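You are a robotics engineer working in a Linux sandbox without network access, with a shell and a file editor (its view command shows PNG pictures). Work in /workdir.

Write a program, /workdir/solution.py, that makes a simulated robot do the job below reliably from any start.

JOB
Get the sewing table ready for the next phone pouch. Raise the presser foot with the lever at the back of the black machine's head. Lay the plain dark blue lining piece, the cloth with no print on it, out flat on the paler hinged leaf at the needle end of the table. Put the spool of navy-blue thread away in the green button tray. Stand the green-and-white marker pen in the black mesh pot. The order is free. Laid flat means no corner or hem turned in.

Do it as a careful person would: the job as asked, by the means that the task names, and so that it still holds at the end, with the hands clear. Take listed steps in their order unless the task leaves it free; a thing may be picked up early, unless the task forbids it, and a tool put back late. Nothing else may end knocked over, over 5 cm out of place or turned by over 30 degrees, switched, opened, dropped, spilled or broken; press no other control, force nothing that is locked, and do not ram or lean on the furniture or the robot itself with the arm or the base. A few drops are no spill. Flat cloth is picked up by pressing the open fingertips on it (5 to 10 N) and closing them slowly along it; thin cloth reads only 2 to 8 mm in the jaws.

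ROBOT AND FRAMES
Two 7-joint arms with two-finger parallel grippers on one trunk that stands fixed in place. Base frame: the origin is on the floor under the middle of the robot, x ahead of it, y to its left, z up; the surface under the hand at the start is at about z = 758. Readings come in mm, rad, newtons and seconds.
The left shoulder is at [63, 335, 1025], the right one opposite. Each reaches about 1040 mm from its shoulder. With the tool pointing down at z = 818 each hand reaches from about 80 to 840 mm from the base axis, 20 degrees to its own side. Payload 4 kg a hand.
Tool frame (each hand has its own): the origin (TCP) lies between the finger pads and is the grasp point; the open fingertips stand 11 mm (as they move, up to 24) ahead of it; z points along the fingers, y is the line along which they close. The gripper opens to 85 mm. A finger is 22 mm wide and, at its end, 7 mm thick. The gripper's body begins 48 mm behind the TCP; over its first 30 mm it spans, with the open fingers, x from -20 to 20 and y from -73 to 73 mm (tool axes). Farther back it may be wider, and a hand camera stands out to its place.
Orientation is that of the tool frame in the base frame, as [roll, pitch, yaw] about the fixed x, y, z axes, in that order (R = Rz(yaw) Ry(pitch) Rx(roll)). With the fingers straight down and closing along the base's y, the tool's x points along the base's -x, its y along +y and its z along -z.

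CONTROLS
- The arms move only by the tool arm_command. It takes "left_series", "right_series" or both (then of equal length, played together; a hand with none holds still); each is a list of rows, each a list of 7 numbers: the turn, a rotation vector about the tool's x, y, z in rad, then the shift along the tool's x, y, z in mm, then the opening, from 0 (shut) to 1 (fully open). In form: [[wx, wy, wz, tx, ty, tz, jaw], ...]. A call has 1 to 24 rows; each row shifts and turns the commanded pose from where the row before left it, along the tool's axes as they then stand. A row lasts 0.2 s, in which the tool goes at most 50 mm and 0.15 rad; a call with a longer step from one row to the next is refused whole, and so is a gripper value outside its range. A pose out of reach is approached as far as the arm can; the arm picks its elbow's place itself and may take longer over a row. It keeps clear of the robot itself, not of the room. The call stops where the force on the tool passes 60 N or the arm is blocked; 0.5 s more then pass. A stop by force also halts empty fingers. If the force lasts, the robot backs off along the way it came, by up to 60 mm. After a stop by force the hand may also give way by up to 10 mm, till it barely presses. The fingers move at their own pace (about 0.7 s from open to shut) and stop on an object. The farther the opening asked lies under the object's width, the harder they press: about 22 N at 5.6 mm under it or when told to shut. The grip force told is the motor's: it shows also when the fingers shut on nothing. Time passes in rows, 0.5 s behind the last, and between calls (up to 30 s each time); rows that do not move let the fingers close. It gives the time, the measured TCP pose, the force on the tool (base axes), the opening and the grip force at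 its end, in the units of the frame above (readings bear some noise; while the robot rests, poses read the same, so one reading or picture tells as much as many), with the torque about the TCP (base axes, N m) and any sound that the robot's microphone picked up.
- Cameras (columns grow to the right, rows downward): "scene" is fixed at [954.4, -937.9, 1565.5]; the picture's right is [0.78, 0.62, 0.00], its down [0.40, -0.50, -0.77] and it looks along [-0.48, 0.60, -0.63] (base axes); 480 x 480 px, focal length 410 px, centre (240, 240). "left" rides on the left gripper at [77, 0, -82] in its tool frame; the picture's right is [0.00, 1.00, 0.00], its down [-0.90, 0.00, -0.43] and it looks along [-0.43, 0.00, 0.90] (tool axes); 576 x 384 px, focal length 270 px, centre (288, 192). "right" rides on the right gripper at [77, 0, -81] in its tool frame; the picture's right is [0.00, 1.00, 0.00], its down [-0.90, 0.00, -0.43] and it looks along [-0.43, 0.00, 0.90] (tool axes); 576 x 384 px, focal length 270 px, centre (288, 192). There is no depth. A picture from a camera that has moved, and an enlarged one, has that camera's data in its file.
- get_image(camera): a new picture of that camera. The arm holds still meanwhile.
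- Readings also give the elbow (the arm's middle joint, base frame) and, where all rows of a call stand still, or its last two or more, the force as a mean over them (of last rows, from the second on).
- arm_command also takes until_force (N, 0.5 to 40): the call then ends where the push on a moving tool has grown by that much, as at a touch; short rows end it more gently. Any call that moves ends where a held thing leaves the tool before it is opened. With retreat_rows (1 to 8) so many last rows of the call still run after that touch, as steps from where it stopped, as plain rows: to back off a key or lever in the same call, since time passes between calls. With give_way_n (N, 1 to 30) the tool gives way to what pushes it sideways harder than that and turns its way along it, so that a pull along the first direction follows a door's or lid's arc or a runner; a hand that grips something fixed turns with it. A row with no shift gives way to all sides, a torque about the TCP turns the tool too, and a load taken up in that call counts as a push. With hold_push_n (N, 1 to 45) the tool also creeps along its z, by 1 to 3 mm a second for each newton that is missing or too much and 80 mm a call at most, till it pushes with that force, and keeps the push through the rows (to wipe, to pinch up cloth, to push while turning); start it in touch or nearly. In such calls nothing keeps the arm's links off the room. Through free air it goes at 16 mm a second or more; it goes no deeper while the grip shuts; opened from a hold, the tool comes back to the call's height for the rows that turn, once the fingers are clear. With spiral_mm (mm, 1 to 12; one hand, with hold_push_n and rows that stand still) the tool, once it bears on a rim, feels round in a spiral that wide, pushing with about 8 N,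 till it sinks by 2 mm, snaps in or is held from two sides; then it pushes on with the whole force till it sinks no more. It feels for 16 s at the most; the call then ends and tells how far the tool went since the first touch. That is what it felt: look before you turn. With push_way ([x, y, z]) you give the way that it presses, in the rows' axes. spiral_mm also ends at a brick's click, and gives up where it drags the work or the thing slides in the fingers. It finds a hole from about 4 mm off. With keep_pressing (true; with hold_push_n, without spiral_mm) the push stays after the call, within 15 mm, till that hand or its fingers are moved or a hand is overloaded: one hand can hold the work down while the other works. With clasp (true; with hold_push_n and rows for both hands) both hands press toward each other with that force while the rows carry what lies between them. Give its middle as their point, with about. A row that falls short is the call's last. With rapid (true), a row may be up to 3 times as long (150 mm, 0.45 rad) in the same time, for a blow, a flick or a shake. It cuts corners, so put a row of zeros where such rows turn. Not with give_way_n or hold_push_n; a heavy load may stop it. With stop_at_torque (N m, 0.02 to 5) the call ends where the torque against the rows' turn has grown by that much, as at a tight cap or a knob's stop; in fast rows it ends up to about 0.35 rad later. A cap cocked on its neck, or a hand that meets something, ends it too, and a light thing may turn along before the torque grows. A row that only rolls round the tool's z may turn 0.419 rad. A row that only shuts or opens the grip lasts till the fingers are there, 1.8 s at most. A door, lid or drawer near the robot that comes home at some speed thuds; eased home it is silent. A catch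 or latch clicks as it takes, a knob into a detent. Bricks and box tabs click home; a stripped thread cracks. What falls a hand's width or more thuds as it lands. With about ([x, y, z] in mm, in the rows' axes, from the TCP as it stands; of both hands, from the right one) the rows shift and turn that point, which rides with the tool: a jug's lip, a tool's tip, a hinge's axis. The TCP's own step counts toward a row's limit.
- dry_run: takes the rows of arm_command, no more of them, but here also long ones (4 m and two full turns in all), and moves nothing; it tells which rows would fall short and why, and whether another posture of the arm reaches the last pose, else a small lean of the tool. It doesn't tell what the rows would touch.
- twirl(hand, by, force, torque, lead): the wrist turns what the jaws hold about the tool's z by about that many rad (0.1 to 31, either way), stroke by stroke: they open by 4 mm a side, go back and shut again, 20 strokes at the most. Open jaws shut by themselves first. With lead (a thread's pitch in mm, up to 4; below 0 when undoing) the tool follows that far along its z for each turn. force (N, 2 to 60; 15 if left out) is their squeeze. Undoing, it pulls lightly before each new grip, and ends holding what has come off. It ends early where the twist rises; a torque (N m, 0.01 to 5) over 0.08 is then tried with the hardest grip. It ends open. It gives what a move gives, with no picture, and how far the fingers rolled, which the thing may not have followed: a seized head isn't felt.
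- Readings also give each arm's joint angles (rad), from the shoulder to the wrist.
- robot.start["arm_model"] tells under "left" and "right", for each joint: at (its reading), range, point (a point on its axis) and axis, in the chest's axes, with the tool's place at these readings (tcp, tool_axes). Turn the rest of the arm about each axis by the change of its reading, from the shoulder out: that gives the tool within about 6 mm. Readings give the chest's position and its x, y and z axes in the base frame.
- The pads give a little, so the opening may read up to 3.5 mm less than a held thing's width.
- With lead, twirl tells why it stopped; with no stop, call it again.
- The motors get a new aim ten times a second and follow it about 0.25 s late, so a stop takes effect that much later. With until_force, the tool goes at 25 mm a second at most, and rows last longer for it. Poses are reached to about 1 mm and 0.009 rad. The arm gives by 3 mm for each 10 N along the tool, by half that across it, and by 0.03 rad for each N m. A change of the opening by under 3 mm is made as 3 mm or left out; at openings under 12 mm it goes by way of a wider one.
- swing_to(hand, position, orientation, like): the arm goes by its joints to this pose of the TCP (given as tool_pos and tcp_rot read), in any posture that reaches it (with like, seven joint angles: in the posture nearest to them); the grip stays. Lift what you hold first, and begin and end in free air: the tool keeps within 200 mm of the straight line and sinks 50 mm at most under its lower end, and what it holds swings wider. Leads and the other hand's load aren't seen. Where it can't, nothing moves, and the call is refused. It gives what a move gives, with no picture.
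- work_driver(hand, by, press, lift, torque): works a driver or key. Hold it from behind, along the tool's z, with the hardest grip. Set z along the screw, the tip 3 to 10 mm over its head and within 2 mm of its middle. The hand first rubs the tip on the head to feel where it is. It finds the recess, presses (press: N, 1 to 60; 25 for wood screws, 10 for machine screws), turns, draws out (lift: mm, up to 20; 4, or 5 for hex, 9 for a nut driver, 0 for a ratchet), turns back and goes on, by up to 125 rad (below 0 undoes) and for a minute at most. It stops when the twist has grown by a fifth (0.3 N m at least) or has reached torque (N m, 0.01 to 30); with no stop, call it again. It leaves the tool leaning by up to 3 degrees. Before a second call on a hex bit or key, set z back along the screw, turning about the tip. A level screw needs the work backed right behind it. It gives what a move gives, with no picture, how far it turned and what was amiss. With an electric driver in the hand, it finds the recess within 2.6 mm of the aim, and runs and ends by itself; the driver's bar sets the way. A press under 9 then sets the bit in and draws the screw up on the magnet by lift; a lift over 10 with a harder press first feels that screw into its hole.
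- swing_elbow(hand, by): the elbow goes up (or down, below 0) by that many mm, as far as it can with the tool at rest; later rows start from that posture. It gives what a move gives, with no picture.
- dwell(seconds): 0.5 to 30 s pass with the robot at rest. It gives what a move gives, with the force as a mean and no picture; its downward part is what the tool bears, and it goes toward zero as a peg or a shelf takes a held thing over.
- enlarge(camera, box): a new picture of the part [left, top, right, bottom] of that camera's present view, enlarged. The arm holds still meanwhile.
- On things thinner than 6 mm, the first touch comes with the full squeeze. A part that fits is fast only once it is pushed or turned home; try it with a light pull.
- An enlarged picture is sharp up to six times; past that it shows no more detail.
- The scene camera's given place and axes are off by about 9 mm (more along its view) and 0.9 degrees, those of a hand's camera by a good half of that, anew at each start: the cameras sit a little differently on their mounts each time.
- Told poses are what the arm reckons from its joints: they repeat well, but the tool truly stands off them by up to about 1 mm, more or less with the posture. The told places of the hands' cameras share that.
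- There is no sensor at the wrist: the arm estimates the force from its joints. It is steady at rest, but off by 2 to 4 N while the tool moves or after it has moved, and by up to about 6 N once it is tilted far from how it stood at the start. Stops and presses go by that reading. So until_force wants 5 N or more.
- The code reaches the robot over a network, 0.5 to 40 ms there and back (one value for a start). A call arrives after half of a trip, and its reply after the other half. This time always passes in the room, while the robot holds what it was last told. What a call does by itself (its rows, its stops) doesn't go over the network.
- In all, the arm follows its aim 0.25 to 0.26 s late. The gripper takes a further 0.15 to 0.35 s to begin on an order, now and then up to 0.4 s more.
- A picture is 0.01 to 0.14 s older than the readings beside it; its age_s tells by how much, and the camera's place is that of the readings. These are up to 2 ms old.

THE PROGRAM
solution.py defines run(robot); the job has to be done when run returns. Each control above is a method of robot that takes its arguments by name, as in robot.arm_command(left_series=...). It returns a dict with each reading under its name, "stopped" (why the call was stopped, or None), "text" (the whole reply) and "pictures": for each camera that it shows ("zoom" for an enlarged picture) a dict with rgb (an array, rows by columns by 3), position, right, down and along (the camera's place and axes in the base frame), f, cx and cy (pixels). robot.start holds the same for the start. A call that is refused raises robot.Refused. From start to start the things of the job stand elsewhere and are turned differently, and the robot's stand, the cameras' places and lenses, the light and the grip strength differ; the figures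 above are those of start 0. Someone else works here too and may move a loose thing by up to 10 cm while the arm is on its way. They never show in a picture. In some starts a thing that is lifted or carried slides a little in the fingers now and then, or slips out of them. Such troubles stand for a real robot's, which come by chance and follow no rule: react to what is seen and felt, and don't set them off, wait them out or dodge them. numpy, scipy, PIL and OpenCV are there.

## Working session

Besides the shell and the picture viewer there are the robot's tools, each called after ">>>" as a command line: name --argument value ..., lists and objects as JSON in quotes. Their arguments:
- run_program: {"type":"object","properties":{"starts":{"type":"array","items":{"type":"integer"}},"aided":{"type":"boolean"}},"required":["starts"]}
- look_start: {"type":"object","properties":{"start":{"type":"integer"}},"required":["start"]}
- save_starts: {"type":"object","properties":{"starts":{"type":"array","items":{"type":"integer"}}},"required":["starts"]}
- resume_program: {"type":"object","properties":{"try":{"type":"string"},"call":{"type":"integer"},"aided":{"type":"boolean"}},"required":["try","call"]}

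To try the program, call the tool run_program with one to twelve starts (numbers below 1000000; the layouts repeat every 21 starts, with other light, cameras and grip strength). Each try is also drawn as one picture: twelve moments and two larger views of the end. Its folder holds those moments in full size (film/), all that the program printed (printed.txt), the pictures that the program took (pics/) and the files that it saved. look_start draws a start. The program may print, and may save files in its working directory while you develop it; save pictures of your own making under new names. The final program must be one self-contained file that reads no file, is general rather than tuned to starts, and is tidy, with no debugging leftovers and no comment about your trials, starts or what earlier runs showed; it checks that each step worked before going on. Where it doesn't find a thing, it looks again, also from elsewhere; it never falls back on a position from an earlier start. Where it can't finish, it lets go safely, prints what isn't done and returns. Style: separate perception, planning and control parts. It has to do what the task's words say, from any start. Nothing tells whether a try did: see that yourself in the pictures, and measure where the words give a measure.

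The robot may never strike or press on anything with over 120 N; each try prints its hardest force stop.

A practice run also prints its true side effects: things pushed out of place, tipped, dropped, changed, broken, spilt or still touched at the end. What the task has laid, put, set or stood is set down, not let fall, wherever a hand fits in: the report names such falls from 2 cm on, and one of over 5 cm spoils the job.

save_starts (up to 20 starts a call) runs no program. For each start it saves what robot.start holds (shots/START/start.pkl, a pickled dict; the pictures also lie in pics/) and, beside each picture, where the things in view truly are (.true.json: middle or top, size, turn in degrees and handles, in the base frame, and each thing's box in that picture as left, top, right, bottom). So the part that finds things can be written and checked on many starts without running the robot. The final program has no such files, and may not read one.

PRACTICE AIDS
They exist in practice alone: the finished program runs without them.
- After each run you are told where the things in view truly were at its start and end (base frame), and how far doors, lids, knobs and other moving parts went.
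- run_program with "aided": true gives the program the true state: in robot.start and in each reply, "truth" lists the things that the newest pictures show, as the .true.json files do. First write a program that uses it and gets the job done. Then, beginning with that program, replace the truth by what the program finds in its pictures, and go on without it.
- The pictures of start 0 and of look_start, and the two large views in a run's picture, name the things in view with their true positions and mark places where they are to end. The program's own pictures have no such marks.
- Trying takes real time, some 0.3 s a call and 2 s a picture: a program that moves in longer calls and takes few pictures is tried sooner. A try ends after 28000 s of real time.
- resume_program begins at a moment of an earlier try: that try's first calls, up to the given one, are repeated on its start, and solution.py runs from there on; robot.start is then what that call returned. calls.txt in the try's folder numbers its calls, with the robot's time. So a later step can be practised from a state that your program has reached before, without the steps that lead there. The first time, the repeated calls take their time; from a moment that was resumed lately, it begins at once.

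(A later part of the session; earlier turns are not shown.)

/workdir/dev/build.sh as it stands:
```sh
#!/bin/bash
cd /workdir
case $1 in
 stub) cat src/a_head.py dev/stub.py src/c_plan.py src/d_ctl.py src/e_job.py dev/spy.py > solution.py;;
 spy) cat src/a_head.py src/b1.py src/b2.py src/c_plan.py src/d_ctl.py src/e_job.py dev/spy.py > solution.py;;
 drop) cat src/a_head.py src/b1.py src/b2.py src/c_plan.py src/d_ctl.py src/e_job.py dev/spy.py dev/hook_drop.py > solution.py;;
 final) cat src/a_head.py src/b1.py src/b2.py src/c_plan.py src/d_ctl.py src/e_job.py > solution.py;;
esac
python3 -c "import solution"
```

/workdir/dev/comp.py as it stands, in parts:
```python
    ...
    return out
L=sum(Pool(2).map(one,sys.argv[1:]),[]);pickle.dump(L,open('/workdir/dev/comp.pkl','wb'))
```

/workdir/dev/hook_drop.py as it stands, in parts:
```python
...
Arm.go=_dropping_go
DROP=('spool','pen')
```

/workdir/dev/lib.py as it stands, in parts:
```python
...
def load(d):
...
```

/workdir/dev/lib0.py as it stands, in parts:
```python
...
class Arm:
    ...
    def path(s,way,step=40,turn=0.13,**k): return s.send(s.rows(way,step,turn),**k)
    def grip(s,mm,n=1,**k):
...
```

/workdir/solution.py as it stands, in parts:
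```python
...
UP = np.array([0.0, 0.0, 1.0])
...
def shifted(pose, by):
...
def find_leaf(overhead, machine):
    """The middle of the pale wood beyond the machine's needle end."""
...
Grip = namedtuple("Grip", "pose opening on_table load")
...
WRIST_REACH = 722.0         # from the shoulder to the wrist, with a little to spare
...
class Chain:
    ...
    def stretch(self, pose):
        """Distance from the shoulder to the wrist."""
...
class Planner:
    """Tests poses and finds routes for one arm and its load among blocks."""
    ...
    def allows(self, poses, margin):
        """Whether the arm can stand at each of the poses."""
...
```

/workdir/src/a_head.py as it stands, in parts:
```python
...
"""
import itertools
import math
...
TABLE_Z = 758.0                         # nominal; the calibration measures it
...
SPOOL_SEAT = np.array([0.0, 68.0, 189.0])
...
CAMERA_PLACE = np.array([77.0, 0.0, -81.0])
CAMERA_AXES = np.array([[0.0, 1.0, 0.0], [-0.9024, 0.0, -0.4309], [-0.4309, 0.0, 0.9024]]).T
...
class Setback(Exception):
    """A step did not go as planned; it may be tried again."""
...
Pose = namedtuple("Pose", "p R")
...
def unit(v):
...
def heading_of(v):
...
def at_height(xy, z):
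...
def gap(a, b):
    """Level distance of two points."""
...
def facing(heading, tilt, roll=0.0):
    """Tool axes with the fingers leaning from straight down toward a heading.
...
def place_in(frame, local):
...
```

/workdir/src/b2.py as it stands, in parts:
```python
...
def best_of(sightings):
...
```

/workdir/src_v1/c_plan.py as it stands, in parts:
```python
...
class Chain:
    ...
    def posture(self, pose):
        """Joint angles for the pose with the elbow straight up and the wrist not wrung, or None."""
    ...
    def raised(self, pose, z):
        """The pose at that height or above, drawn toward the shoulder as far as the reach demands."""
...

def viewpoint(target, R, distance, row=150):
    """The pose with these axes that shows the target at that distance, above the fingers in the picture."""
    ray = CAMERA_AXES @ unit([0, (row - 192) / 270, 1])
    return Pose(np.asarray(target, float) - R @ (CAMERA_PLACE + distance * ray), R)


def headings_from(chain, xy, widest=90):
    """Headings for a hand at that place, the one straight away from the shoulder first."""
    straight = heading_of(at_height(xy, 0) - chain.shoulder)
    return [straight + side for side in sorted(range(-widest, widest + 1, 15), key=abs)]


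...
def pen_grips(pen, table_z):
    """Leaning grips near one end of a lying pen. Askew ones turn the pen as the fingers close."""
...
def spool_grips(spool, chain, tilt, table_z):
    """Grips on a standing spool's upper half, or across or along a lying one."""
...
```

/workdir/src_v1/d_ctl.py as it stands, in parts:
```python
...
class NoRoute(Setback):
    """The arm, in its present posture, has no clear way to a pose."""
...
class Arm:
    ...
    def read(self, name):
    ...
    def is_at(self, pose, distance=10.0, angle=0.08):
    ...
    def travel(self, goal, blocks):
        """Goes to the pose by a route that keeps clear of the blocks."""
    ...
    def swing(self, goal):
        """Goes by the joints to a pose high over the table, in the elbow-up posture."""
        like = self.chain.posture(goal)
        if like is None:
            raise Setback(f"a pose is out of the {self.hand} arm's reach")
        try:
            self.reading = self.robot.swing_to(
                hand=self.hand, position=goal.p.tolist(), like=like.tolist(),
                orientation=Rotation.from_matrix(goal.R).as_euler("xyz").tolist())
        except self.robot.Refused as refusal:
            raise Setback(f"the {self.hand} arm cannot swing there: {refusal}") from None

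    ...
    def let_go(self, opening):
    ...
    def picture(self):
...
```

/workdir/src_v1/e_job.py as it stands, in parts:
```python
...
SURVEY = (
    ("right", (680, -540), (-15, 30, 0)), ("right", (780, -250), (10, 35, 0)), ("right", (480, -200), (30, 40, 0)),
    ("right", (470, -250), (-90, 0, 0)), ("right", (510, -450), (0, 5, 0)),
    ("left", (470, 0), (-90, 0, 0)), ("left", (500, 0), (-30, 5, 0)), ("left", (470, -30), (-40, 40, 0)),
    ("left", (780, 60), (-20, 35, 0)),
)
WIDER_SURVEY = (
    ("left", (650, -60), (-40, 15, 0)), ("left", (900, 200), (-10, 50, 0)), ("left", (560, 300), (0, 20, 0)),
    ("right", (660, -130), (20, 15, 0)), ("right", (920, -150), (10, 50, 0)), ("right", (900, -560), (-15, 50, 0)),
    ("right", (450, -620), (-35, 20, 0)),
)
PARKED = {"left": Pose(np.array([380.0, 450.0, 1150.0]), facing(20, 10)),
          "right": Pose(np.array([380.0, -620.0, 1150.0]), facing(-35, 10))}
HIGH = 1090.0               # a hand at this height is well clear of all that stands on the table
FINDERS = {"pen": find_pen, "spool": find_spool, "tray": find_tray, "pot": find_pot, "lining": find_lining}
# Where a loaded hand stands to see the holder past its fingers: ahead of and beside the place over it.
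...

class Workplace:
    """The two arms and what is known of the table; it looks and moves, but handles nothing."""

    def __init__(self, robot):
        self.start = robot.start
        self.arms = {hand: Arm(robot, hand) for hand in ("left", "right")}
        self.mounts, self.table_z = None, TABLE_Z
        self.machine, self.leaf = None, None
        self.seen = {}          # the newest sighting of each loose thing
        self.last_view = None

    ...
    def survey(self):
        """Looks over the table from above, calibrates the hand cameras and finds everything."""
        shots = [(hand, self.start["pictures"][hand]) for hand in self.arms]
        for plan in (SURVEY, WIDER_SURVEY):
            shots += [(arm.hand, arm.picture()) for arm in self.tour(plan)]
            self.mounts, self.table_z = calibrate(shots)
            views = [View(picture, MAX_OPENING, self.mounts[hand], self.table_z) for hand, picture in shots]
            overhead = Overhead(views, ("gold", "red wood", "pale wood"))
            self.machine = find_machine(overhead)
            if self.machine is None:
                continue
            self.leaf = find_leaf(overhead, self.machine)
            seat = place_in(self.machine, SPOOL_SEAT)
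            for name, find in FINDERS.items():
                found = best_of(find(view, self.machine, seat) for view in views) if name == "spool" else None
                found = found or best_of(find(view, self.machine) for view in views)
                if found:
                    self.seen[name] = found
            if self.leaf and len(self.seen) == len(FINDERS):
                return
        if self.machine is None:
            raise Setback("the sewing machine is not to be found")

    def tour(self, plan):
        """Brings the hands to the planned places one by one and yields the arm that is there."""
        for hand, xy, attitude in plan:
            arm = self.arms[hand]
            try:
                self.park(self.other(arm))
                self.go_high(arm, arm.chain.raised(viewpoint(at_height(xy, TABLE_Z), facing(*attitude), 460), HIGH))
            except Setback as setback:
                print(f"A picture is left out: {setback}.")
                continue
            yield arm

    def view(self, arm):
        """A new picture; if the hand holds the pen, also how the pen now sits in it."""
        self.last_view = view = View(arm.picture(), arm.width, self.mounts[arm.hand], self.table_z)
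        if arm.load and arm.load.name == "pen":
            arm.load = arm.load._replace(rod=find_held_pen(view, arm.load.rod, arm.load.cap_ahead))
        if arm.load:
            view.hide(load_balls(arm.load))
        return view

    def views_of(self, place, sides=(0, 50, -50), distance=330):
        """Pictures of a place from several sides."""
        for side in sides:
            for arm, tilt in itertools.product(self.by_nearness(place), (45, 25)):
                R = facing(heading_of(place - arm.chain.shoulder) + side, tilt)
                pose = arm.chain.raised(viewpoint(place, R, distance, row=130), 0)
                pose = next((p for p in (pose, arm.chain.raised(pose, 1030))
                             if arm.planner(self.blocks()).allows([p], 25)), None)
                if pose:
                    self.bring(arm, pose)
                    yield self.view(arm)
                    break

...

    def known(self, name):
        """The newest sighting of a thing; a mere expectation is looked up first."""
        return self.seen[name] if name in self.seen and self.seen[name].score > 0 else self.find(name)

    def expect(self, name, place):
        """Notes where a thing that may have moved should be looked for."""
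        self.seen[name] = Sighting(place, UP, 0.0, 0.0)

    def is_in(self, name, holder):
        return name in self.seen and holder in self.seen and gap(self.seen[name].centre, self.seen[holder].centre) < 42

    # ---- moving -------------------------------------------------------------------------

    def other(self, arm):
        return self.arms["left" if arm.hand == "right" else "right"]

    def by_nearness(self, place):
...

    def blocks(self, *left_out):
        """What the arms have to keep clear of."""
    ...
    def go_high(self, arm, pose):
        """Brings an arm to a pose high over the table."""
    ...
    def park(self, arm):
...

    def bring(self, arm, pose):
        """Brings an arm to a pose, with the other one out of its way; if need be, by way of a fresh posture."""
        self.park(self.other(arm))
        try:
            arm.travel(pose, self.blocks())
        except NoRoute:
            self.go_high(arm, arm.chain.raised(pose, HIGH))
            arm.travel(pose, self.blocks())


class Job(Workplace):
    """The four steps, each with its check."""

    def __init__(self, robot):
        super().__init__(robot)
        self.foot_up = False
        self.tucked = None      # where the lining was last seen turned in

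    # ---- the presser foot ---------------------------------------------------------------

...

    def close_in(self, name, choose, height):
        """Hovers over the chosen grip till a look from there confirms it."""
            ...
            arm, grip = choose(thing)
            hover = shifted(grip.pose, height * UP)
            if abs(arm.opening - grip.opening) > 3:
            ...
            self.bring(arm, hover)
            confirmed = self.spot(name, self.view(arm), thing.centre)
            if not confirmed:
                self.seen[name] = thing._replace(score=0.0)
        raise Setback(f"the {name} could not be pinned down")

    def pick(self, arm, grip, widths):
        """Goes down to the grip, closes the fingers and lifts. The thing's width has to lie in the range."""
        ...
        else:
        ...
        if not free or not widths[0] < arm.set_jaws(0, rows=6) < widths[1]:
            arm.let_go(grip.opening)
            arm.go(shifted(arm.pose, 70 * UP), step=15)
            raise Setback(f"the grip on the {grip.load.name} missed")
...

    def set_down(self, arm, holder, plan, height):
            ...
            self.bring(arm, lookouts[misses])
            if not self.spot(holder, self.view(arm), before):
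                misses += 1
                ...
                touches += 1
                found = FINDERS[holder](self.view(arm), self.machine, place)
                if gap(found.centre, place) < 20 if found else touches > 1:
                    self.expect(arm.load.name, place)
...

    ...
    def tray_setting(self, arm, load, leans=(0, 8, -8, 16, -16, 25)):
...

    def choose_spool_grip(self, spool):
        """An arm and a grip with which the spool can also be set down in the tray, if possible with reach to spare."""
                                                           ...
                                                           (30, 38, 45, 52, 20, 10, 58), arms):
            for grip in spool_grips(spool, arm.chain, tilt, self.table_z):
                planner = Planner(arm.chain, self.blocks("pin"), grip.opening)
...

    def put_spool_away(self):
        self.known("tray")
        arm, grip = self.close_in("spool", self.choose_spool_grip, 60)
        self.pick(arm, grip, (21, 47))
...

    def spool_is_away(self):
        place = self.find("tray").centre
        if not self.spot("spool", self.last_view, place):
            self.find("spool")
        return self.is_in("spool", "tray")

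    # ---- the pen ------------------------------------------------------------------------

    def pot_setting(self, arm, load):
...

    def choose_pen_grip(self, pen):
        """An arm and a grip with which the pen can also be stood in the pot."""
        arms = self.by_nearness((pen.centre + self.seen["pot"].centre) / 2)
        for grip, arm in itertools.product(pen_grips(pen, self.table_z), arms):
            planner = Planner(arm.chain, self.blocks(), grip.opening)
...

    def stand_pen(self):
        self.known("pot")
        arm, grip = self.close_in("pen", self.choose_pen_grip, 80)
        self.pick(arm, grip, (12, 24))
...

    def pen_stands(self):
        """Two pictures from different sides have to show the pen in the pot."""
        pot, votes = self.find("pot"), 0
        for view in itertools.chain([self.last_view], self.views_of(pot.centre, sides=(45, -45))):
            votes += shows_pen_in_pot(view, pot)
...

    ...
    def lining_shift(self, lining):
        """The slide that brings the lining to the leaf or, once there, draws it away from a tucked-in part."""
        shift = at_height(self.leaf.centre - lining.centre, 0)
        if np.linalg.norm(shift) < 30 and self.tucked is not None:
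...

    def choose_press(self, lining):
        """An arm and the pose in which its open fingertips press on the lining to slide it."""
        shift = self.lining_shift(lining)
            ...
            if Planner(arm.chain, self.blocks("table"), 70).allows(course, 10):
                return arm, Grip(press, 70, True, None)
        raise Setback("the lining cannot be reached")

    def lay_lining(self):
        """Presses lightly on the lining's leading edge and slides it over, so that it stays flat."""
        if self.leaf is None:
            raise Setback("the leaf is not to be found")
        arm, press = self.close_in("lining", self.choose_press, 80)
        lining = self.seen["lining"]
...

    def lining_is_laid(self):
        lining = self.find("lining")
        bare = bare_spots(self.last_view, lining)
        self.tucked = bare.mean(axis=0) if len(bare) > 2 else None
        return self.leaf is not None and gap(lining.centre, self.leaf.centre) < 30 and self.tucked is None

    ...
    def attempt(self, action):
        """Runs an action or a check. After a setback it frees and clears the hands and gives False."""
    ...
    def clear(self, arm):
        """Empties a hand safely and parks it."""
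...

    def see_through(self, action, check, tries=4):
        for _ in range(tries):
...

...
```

```bash
cd /workdir && python3 - <<'E'
import pickle,numpy as np
L=pickle.load(open('/workdir/dev/comp.pkl','rb'))
B={}
for l in L:
    s,n=l[5].split('/')
    if l[0]=='true' and l[1] and int(n)<22: B.setdefault(s,[]).append(round(float(l[3]),2))
print({k:sorted(v)[-2:] for k,v in B.items()})
for lo,hi in((20,28),(28,35),(35,45),(45,60),(89,91)):
    T=[l[3] for l in L if l[0]=='true' and not l[1] and lo<l[2]<=hi];print(lo,hi,len(T),np.percentile(T,[0,10,50]).round(2))
def sub(f,a,b):
    s=open(f).read();assert s.count(a)==1,(f,a,s.count(a));open(f,'w').write(s.replace(a,b))
def between(f,a,b,new):
    s=open(f).read();i=s.index(a);j=s.index(b,i);open(f,'w').write(s[:i]+new+s[j:])
between('src/c_plan.py','def viewpoint(','def headings_from(','''def viewpoint(chain, target, R, z, row=150):
    """The pose with these axes, at that height, that shows the target in that row of the picture."""
    ray = R @ CAMERA_AXES @ unit([0, (row - 192) / 270, 1])
    nearest = target - R @ CAMERA_PLACE
    return chain.raised(Pose(nearest + ray * (z - nearest[2]) / ray[2], R), z)


def is_like(grip, other):
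    """Whether two grips put the fingers in nearly the same places."""
    return np.linalg.norm(grip.pose.p - other.pose.p) < 15 and abs(grip.pose.R[:, 1] @ other.pose.R[:, 1]) > 0.94


''')
J='src/e_job.py'
between(J,'WIDER_SURVEY = (','PARKED =','''WIDER_SURVEY = (
    ("left", (650, -60), (-40, 15, 0)), ("left", (900, 200), (-10, 50, 0)), ("left", (560, 300), (0, 20, 0)),
    ("left", (850, 500), (15, 50, 0)), ("left", (560, 580), (30, 40, 0)), ("left", (420, 120), (-70, 45, 0)),
    ("right", (420, -80), (65, 45, 0)), ("right", (660, -130), (20, 15, 0)), ("right", (920, -150), (10, 50, 0)),
    ("right", (900, -560), (-15, 50, 0)), ("right", (450, -620), (-35, 20, 0)),
)
''')
between(J,'            seat = place_in(self.machine, SPOOL_SEAT)\n','            if self.leaf and','''            for name, find in FINDERS.items():
                found = best_of(find(view, self.machine) for view in views)
                if found:
                    self.seen[name] = found
''')
between(J,'    def tour(self','    def view(self','''    def tour(self, plan):
        """Brings the hands to the planned places one by one and yields the arm that is there."""
        for hand, xy, attitude in plan:
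            arm = self.arms[hand]
            if self.station(arm, viewpoint(arm.chain, at_height(xy, TABLE_Z), facing(*attitude), HIGH)):
                yield arm

    def station(self, arm, pose):
        """Brings a hand to a high place for a picture. False if it cannot get there."""
        if arm.chain.posture(pose) is None:
            return False
        self.park(self.other(arm))
        try:
            self.go_high(arm, pose)
        except NoRoute:
            return False
        return True

''')
between(J,'    def views_of(self','    def known(self','''    def views_of(self, place, sides=(0, 60, -60)):
        """Slanting pictures of a place from several sides."""
        for side in sides:
            for tilt, arm in itertools.product((50, 35, 15), self.by_nearness(place)):
                R = facing(heading_of(place - arm.chain.shoulder) + side, tilt)
                pose = viewpoint(arm.chain, place, R, HIGH, row=130)
                if gap(pose.p, arm.chain.shoulder) > 280 and pose.p[0] > 250 and self.station(arm, pose):
                    yield self.view(arm)
                    break

    def spot(self, name, view, anywhere=False):
        """Looks for a thing in one picture, near its last place or anywhere. True if it is there."""
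        found = FINDERS[name](view, self.machine, None if anywhere else self.seen[name])
        if found:
            self.seen[name] = found
        return found is not None

    def find(self, name):
        """Takes a fresh look for a thing: where it is expected, else all over the table."""
        if name in self.seen:
            self.expect(name, self.seen[name].centre)
            for view in self.views_of(self.seen[name].centre):
                if self.spot(name, view) or self.spot(name, view, anywhere=True):
                    return self.seen[name]
        if any(self.spot(name, self.view(arm), anywhere=True) for arm in self.tour(SURVEY + WIDER_SURVEY)):
            return self.seen[name]
        raise Lost(f"the {name} is not to be found")

''')
between(J,'    def is_in(self','    # ---- moving','''    def is_in(self, name, holder, reach=42):
        known = name in self.seen and holder in self.seen
        return known and gap(self.seen[name].centre, self.seen[holder].centre) < reach

''')
between(J,'    def bring(self','class Job(','''    def bring(self, arm, pose):
        """Brings an arm to a pose, with the other one out of its way.

        An empty hand comes from above, in a fresh posture; a loaded one goes the short way if it can.
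        """
        self.park(self.other(arm))
        if arm.load or arm.is_at(pose, 130, 0.6):
            with contextlib.suppress(NoRoute):
                return arm.travel(pose, self.blocks())
        above = arm.chain.raised(pose, HIGH)
        self.go_high(arm, PARKED[arm.hand] if arm.chain.posture(above) is None else above)
        arm.travel(pose, self.blocks())


''')
sub('src/a_head.py','import itertools','import contextlib\nimport itertools')
sub(J,'class Workplace:','''class Lost(Setback):
    """A search of the whole table did not turn a thing up."""


class Workplace:''')
sub('src/d_ctl.py','raise Setback(f"a pose is out','raise NoRoute(f"a pose is out')
sub('src/d_ctl.py','raise Setback(f"the {self.hand} arm cannot swing','raise NoRoute(f"the {self.hand} arm cannot swing')
sub(J,'''        self.tucked = None      # where the lining was last seen turned in
''','''        self.tucked = None      # where the lining was last seen turned in
        self.missed = []        # grips that did not take hold
''')
sub(J,'''            confirmed = self.spot(name, self.view(arm), thing.centre)
            if not confirmed:
                self.seen[name] = thing._replace(score=0.0)
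''','''            confirmed = self.spot(name, self.view(arm))
            if not confirmed:
                self.expect(name, thing.centre)
''')
sub(J,'''    def pick(self, arm, grip, widths):''','''    def is_untried(self, grip):
        return not any(is_like(grip, missed) for missed in self.missed[-3:])

    def pick(self, arm, grip, widths):''')
sub(J,'''            arm.let_go(grip.opening)
''','''            self.missed.append(grip)
            arm.let_go(grip.opening)
''')
sub(J,'self.spot(holder, self.view(arm), before)','self.spot(holder, self.view(arm))')
sub(J,'self.machine, place)\n','self.machine, self.seen[holder])\n')
sub(J,'for grip in spool_grips(spool, arm.chain, tilt, self.table_z):','for grip in filter(self.is_untried, spool_grips(spool, arm.chain, tilt, self.table_z)):')
sub(J,'itertools.product(pen_grips(pen, self.table_z), arms)','itertools.product(filter(self.is_untried, pen_grips(pen, self.table_z)), arms)')
between(J,'''        place = self.find("tray").centre''','''        return self.is_in("spool", "tray")''','''        self.find("spool")
        if "tray" in self.seen and not self.spot("tray", self.last_view) and self.is_in("spool", "tray"):
            self.find("tray")
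''')
sub(J,'''        pot, votes = self.find("pot"), 0
''','''        if not self.is_in("pen", "pot", reach=120):
            return False
        pot, votes = self.find("pot"), 0
''')
sub(J,'sides=(45, -45)','sides=(70, -70)')
E
sed -n '/---- seeing a step/,$p' src/e_job.py | head -5; grep -n "self.missed\|\.in_sight" src/*.py
```

```text
{'24': [0.84, 0.86], '25': [0.95, 1.06], '26': [0.94, 1.06], '27': [0.86, 1.01], '28': [1.0, 1.09], '29': [0.93, 1.09], '13': [1.08, 1.16], '17': [0.8, 0.96], '18': [0.98, 1.1], '19': [0.96, 1.06], '21': [0.84, 0.96], '22': [0.87, 0.99], '23': [0.85, 0.99], '8': [1.01, 1.05], '7': [1.13, 1.13], '9': [1.02, 1.11], '10': [0.56, 0.83], '14': [0.95, 1.12], '15': [0.83, 1.0], '16': [0.98, 1.08], '2': [0.76, 1.03], '20': [0.89, 0.94], '5': [1.04, 1.1]}
20 28 13 [0.67 0.7  0.76]
28 35 6 [0.82 0.83 0.86]
35 45 19 [0.85 0.87 0.95]
45 60 30 [0.77 0.94 0.99]
89 91 45 [0.73 0.79 1.09]
    # ---- seeing a step through ----------------------------------------------------------

    def attempt(self, action):
        """Runs an action or a check. After a setback it frees and clears the hands and gives False."""
        try:
src/b2.py:209:    if fit.score < least or fit.in_sight < (0.4 if expected else 0.9):
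src/e_job.py:187:        self.missed = []        # grips that did not take hold
src/e_job.py:233:        return not any(is_like(grip, missed) for missed in self.missed[-3:])
src/e_job.py:247:            self.missed.append(grip)
```

```bash
cd /workdir && python3 - <<'E'
def sub(f,a,b):
    s=open(f).read();assert s.count(a)==1,(f,a,s.count(a));open(f,'w').write(s.replace(a,b))
def between(f,a,b,new):
    s=open(f).read();i=s.index(a);j=s.index(b,i) if b else len(s);open(f,'w').write(s[:i]+new+s[j:])
J='src/e_job.py'
sub(J,'class Lost(Setback):','class Lost(Exception):')
sub(J,'''        self.machine, self.leaf = None, None
        self.seen = {}          # the newest sighting of each loose thing
''','''        self.machine = None
        self.seen = {}          # the newest sighting of each thing
''')
between(J,'            self.leaf = find_leaf(','    def tour(','''            found = {name: best_of(find(view, self.machine) for view in views) for name, find in FINDERS.items()}
            found["leaf"] = find_leaf(overhead, self.machine)
            self.seen = {name: thing for name, thing in found.items() if thing}
            if len(self.seen) == len(found):
                return
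        if self.machine is None:
            raise Lost("the sewing machine is not to be found")

''')
between(J,'    def close_in(','            hover = shifted(','''    def choose(self, name, options):
        """The first of the options (arm and grip) that has not missed before; if all have, the first again."""
        tried = []
        for arm, grip in options:
            if not any(is_like(grip, missed) for missed in self.missed):
                return arm, grip
            tried.append((arm, grip))
        if not tried:
            raise Setback(f"no grip on the {name} is in reach")
        self.missed = []
        return tried[0]

    def close_in(self, name, options, height):
        """Hovers over the chosen grip till a look from there confirms it."""
        confirmed = False
        for _ in range(6):
            thing = self.known(name)
            arm, grip = self.choose(name, options(thing))
''')
between(J,'    def is_untried(','    def pick(','')
between(J,'    def choose_spool_grip(','    def put_spool_away(','''    def spool_options(self, spool):
        """Arms and grips with which the spool can also be set down in the tray, first those with reach to spare."""
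        demands, tilts = ((50, [0]), (0, [0]), (0, [12, 24])), (30, 38, 45, 52, 20, 10, 58)
        for (spare, leans), tilt, arm in itertools.product(demands, tilts, self.by_nearness(self.seen["tray"].centre)):
            for grip in spool_grips(spool, arm.chain, tilt, self.table_z):
                planner = Planner(arm.chain, self.blocks("pin"), grip.opening)
                if planner.allows([grip.pose, shifted(grip.pose, 60 * UP)], 3):
                    setting = self.tray_setting(arm, grip.load, leans)
                    if setting is None or arm.chain.stretch(setting) > WRIST_REACH - spare:
                        break
                    yield arm, grip

''')
sub(J,'self.choose_spool_grip','self.spool_options')
between(J,'''    def spool_is_away(''','''        return self.is_in("spool", "tray")\n\n''','''    def spool_is_away(self):
        if not self.is_in("spool", "tray", NEARBY):
            return False
        self.find("spool")
        if not self.spot("tray", self.last_view):
            self.find("tray")
''')
sub(J,'reach=120','NEARBY')
sub(J,'FINDERS = {','NEARBY = 120.0              # a thing left farther than this from its goal cannot have got there\nFINDERS = {')
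between(J,'    def choose_pen_grip(','    def stand_pen(','''    def pen_options(self, pen):
        """Arms and grips with which the pen can also be stood in the pot."""
        arms = self.by_nearness((pen.centre + self.seen["pot"].centre) / 2)
        for grip, arm in itertools.product(pen_grips(pen, self.table_z), arms):
            planner = Planner(arm.chain, self.blocks(), grip.opening)
            if planner.allows([grip.pose, shifted(grip.pose, 80 * UP)], 3) and self.pot_setting(arm, grip.load):
                yield arm, grip

''')
sub(J,'self.choose_pen_grip','self.pen_options')
sub(J,'at_height(self.leaf.centre - lining.centre, 0)','at_height(self.seen["leaf"].centre - lining.centre, 0)')
sub(J,'''    def choose_press(self, lining):
        """An arm and the pose in which its open fingertips press on the lining to slide it."""''','''    def press_options(self, lining):
        """Arms and poses in which the open fingertips press on the lining to slide it."""''')
sub(J,'''                return arm, Grip(press, 70, True, None)
        raise Setback("the lining cannot be reached")
''','''                yield arm, Grip(press, 70, True, None)
''')
sub(J,'self.choose_press','self.press_options')
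sub(J,'''        if self.leaf is None:
            raise Setback("the leaf is not''','''        if "leaf" not in self.seen:
            raise Lost("the leaf is not''')
sub(J,'''        lining = self.find("lining")
''','''        if not self.is_in("lining", "leaf", NEARBY):
            return False
        lining = self.find("lining")
''')
sub(J,'self.leaf is not None and gap(lining.centre, self.leaf.centre) < 30 and','self.is_in("lining", "leaf", 30) and')
between(J,'    def see_through(',None,'''    def see_through(self, action, check, tries=6):
        """Does a step, and does it again, till its check holds. A lost thing ends the tries."""
        try:
            for _ in range(tries):
                if self.attempt(check):
                    return True
                self.attempt(action)
            return self.attempt(check)
        except Lost as lost:
            print(f"Setback: {lost}.")
            return False


def run(robot):
    job = Job(robot)
    try:
        job.survey()
    except (Lost, Setback) as trouble:
        print(f"Nothing is done: {trouble}.")
        return
    steps = {
        "raise the presser foot": (job.raise_foot, job.foot_is_up),
        "put the spool in the tray": (job.put_spool_away, job.spool_is_away),
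        "stand the pen in the pot": (job.stand_pen, job.pen_stands),
        "lay the lining flat on the leaf": (job.lay_lining, job.lining_is_laid),
    }
    for _ in range(2):      # the second round makes sure that everything still holds
        undone = [name for name, step in steps.items() if not job.see_through(*step)]
    for arm in job.arms.values():
        job.clear(arm)
    print("Not done: " + "; ".join(undone) + "." if undone else "The table is ready.")
''')
E
dev/build.sh final; python3 - <<'E'
import sys,pickle;sys.path.insert(0,'/workdir')
from solution import *
class R: pass
r=R();r.start=pickle.load(open('/workdir/shots/0/start.pkl','rb'))
j=Job(r)
for hand,xy,att in SURVEY+WIDER_SURVEY:
    c=j.arms[hand].chain;p=viewpoint(c,at_height(xy,758),facing(*att),HIGH);q=c.posture(p)
    print(hand,xy,p.p.round(),None if q is None else q.round(1))
for place in [(450,68,968),(430,-320,767),(480,-550,758),(930,180,758),(940,-410,758),(550,-100,758),(700,400,770),(360,-50,770)]:
    place=np.array(place,float);o=[]
    for side in (0,60,-60):
        for tilt,arm in itertools.product((50,35,15),j.by_nearness(place)):
            Rr=facing(heading_of(place-arm.chain.shoulder)+side,tilt);pose=viewpoint(arm.chain,place,Rr,HIGH,row=130)
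            if gap(pose.p,arm.chain.shoulder)>280 and pose.p[0]>250 and arm.chain.posture(pose) is not None:
                eye=place_in(pose,CAMERA_PLACE);v=(place-eye)@pose.R@CAMERA_AXES
                o.append((arm.hand[0],tilt,pose.p[:2].round().tolist(),(v[:2]/v[2]*270+(288,192)).round().tolist()));break
    print(place,o)
E
```

```text
right (680, -540) [ 554. -506. 1090.] [-0.4  0.2  0.   1.7 -0.1  0.8  0.2]
right (780, -250) [ 619. -278. 1090.] [ 0.1  0.2  0.   1.7 -0.1  0.7  0.2]
right (480, -200) [ 308. -299. 1090.] [-0.7 -0.5  0.   2.3 -0.7  1.2  1.5]
right (470, -250) [ 470. -297. 1090.] [ 0.1  0.2  0.   1.4 -0.   1.5 -1.6]
right (510, -450) [ 527. -450. 1090.] [-0.3  0.3  0.   1.3 -0.   1.4  0.3]
left (470, 0) [ 470.  -47. 1090.] [ 0.7  0.6  0.   0.9 -0.   1.7  0.8]
left (500, 0) [ 515.   -9. 1090.] [ 0.6  0.6  0.   0.9  0.   1.5 -0.1]
left (470, -30) [ 318.   97. 1090.] [ 0.8 -0.4  0.   2.2  0.1  0.6 -0.1]
left (780, 60) [ 627.  116. 1090.] [ 0.4  0.3  0.   1.5  0.   0.7 -0. ]
left (650, -60) [ 619.  -34. 1090.] [ 0.6  0.7  0.   0.7 -0.   1.5  0.1]
left (900, 200) [ 626.  248. 1090.] [ 0.1  0.1  0.   1.9 -0.2  0.2  0.2]
left (560, 300) [ 490.  300. 1090.] [ 0.1  0.   0.   1.7  0.   1.  -0.1]
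left (850, 500) [ 581.  428. 1090.] [-0.1  0.1  0.   2.   0.5  0.2 -0.6]
left (560, 580) [ 388.  481. 1090.] [-0.3 -0.3  0.   2.2  0.2  0.6 -0.3]
left (420, 120) [ 339.  342. 1090.] [-0.8  0.   0.   2.  -0.7  1.6  2.2]
right (420, -80) [ 320. -294. 1090.] [-0.8 -0.1  0.   2.1 -0.7  1.5  2.1]
right (660, -130) [ 622. -144. 1090.] [ 0.3  0.5  0.   1.1 -0.   1.3  0. ]
right (920, -150) [ 646. -198. 1090.] [ 0.2  0.2  0.   1.9  0.3  0.2 -0.3]
right (900, -560) [ 631. -488. 1090.] [-0.3  0.2  0.   1.9 -0.1  0.2  0.1]
right (450, -620) [ 393. -580. 1090.] [-0.7  0.   0.   1.8 -0.   1.   0.1]
[450.  68. 968.] [('l', 50, [314.0, 162.0], [288.0, 130.0]), ('l', 50, [300.0, -3.0], [288.0, 130.0]), ('l', 50, [463.0, 233.0], [288.0, 130.0])]
[ 430. -320.  767.] [('l', 50, [274.0, -41.0], [288.0, 130.0]), ('r', 50, [282.0, -603.0], [288.0, 130.0]), ('r', 50, [259.0, -50.0], [288.0, 130.0])]
[ 480. -550.  758.] [('l', 50, [341.0, -255.0], [288.0, 130.0]), ('r', 35, [313.0, -658.0], [288.0, 130.0]), ('r', 50, [464.0, -224.0], [288.0, 130.0])]
[930. 180. 758.] [('l', 50, [609.0, 237.0], [288.0, 130.0]), ('l', 50, [648.0, 14.0], [343.0, 137.0]), ('l', 50, [723.0, 433.0], [233.0, 137.0])]
[ 940. -410.  758.] [('r', 50, [615.0, -382.0], [288.0, 130.0]), ('r', 50, [674.0, -601.0], [343.0, 137.0]), ('r', 50, [710.0, -176.0], [233.0, 137.0])]
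[ 550. -100.  758.] [('l', 50, [307.0, 117.0], [288.0, 130.0]), ('r', 50, [525.0, -425.0], [288.0, 130.0]), ('r', 50, [281.0, 84.0], [288.0, 130.0])]
[700. 400. 770.] [('l', 50, [385.0, 368.0], [288.0, 130.0]), ('l', 50, [570.0, 111.0], [288.0, 130.0]), ('l', 50, [514.0, 657.0], [288.0, 130.0])]
[360. -50. 770.] [('r', 15, [309.0, -99.0], [288.0, 130.0]), ('r', 50, [435.0, -358.0], [288.0, 130.0]), ('l', 50, [480.0, 243.0], [288.0, 130.0])]
```

```bash
cd /workdir && python3 - <<'E'
def sub(f,a,b):
    s=open(f).read();assert s.count(a)==1,(f,a,s.count(a));open(f,'w').write(s.replace(a,b))
sub('src/e_job.py','for tilt, arm in itertools.product((50, 35, 15), self.by_nearness(place)):','for arm, tilt in itertools.product(self.by_nearness(place), (50, 35, 15)):')
sub('dev/hook_drop.py',"DROP=('spool','pen')","DROP=('spool',)")
E
dev/build.sh drop
```

```text
(no output)
```

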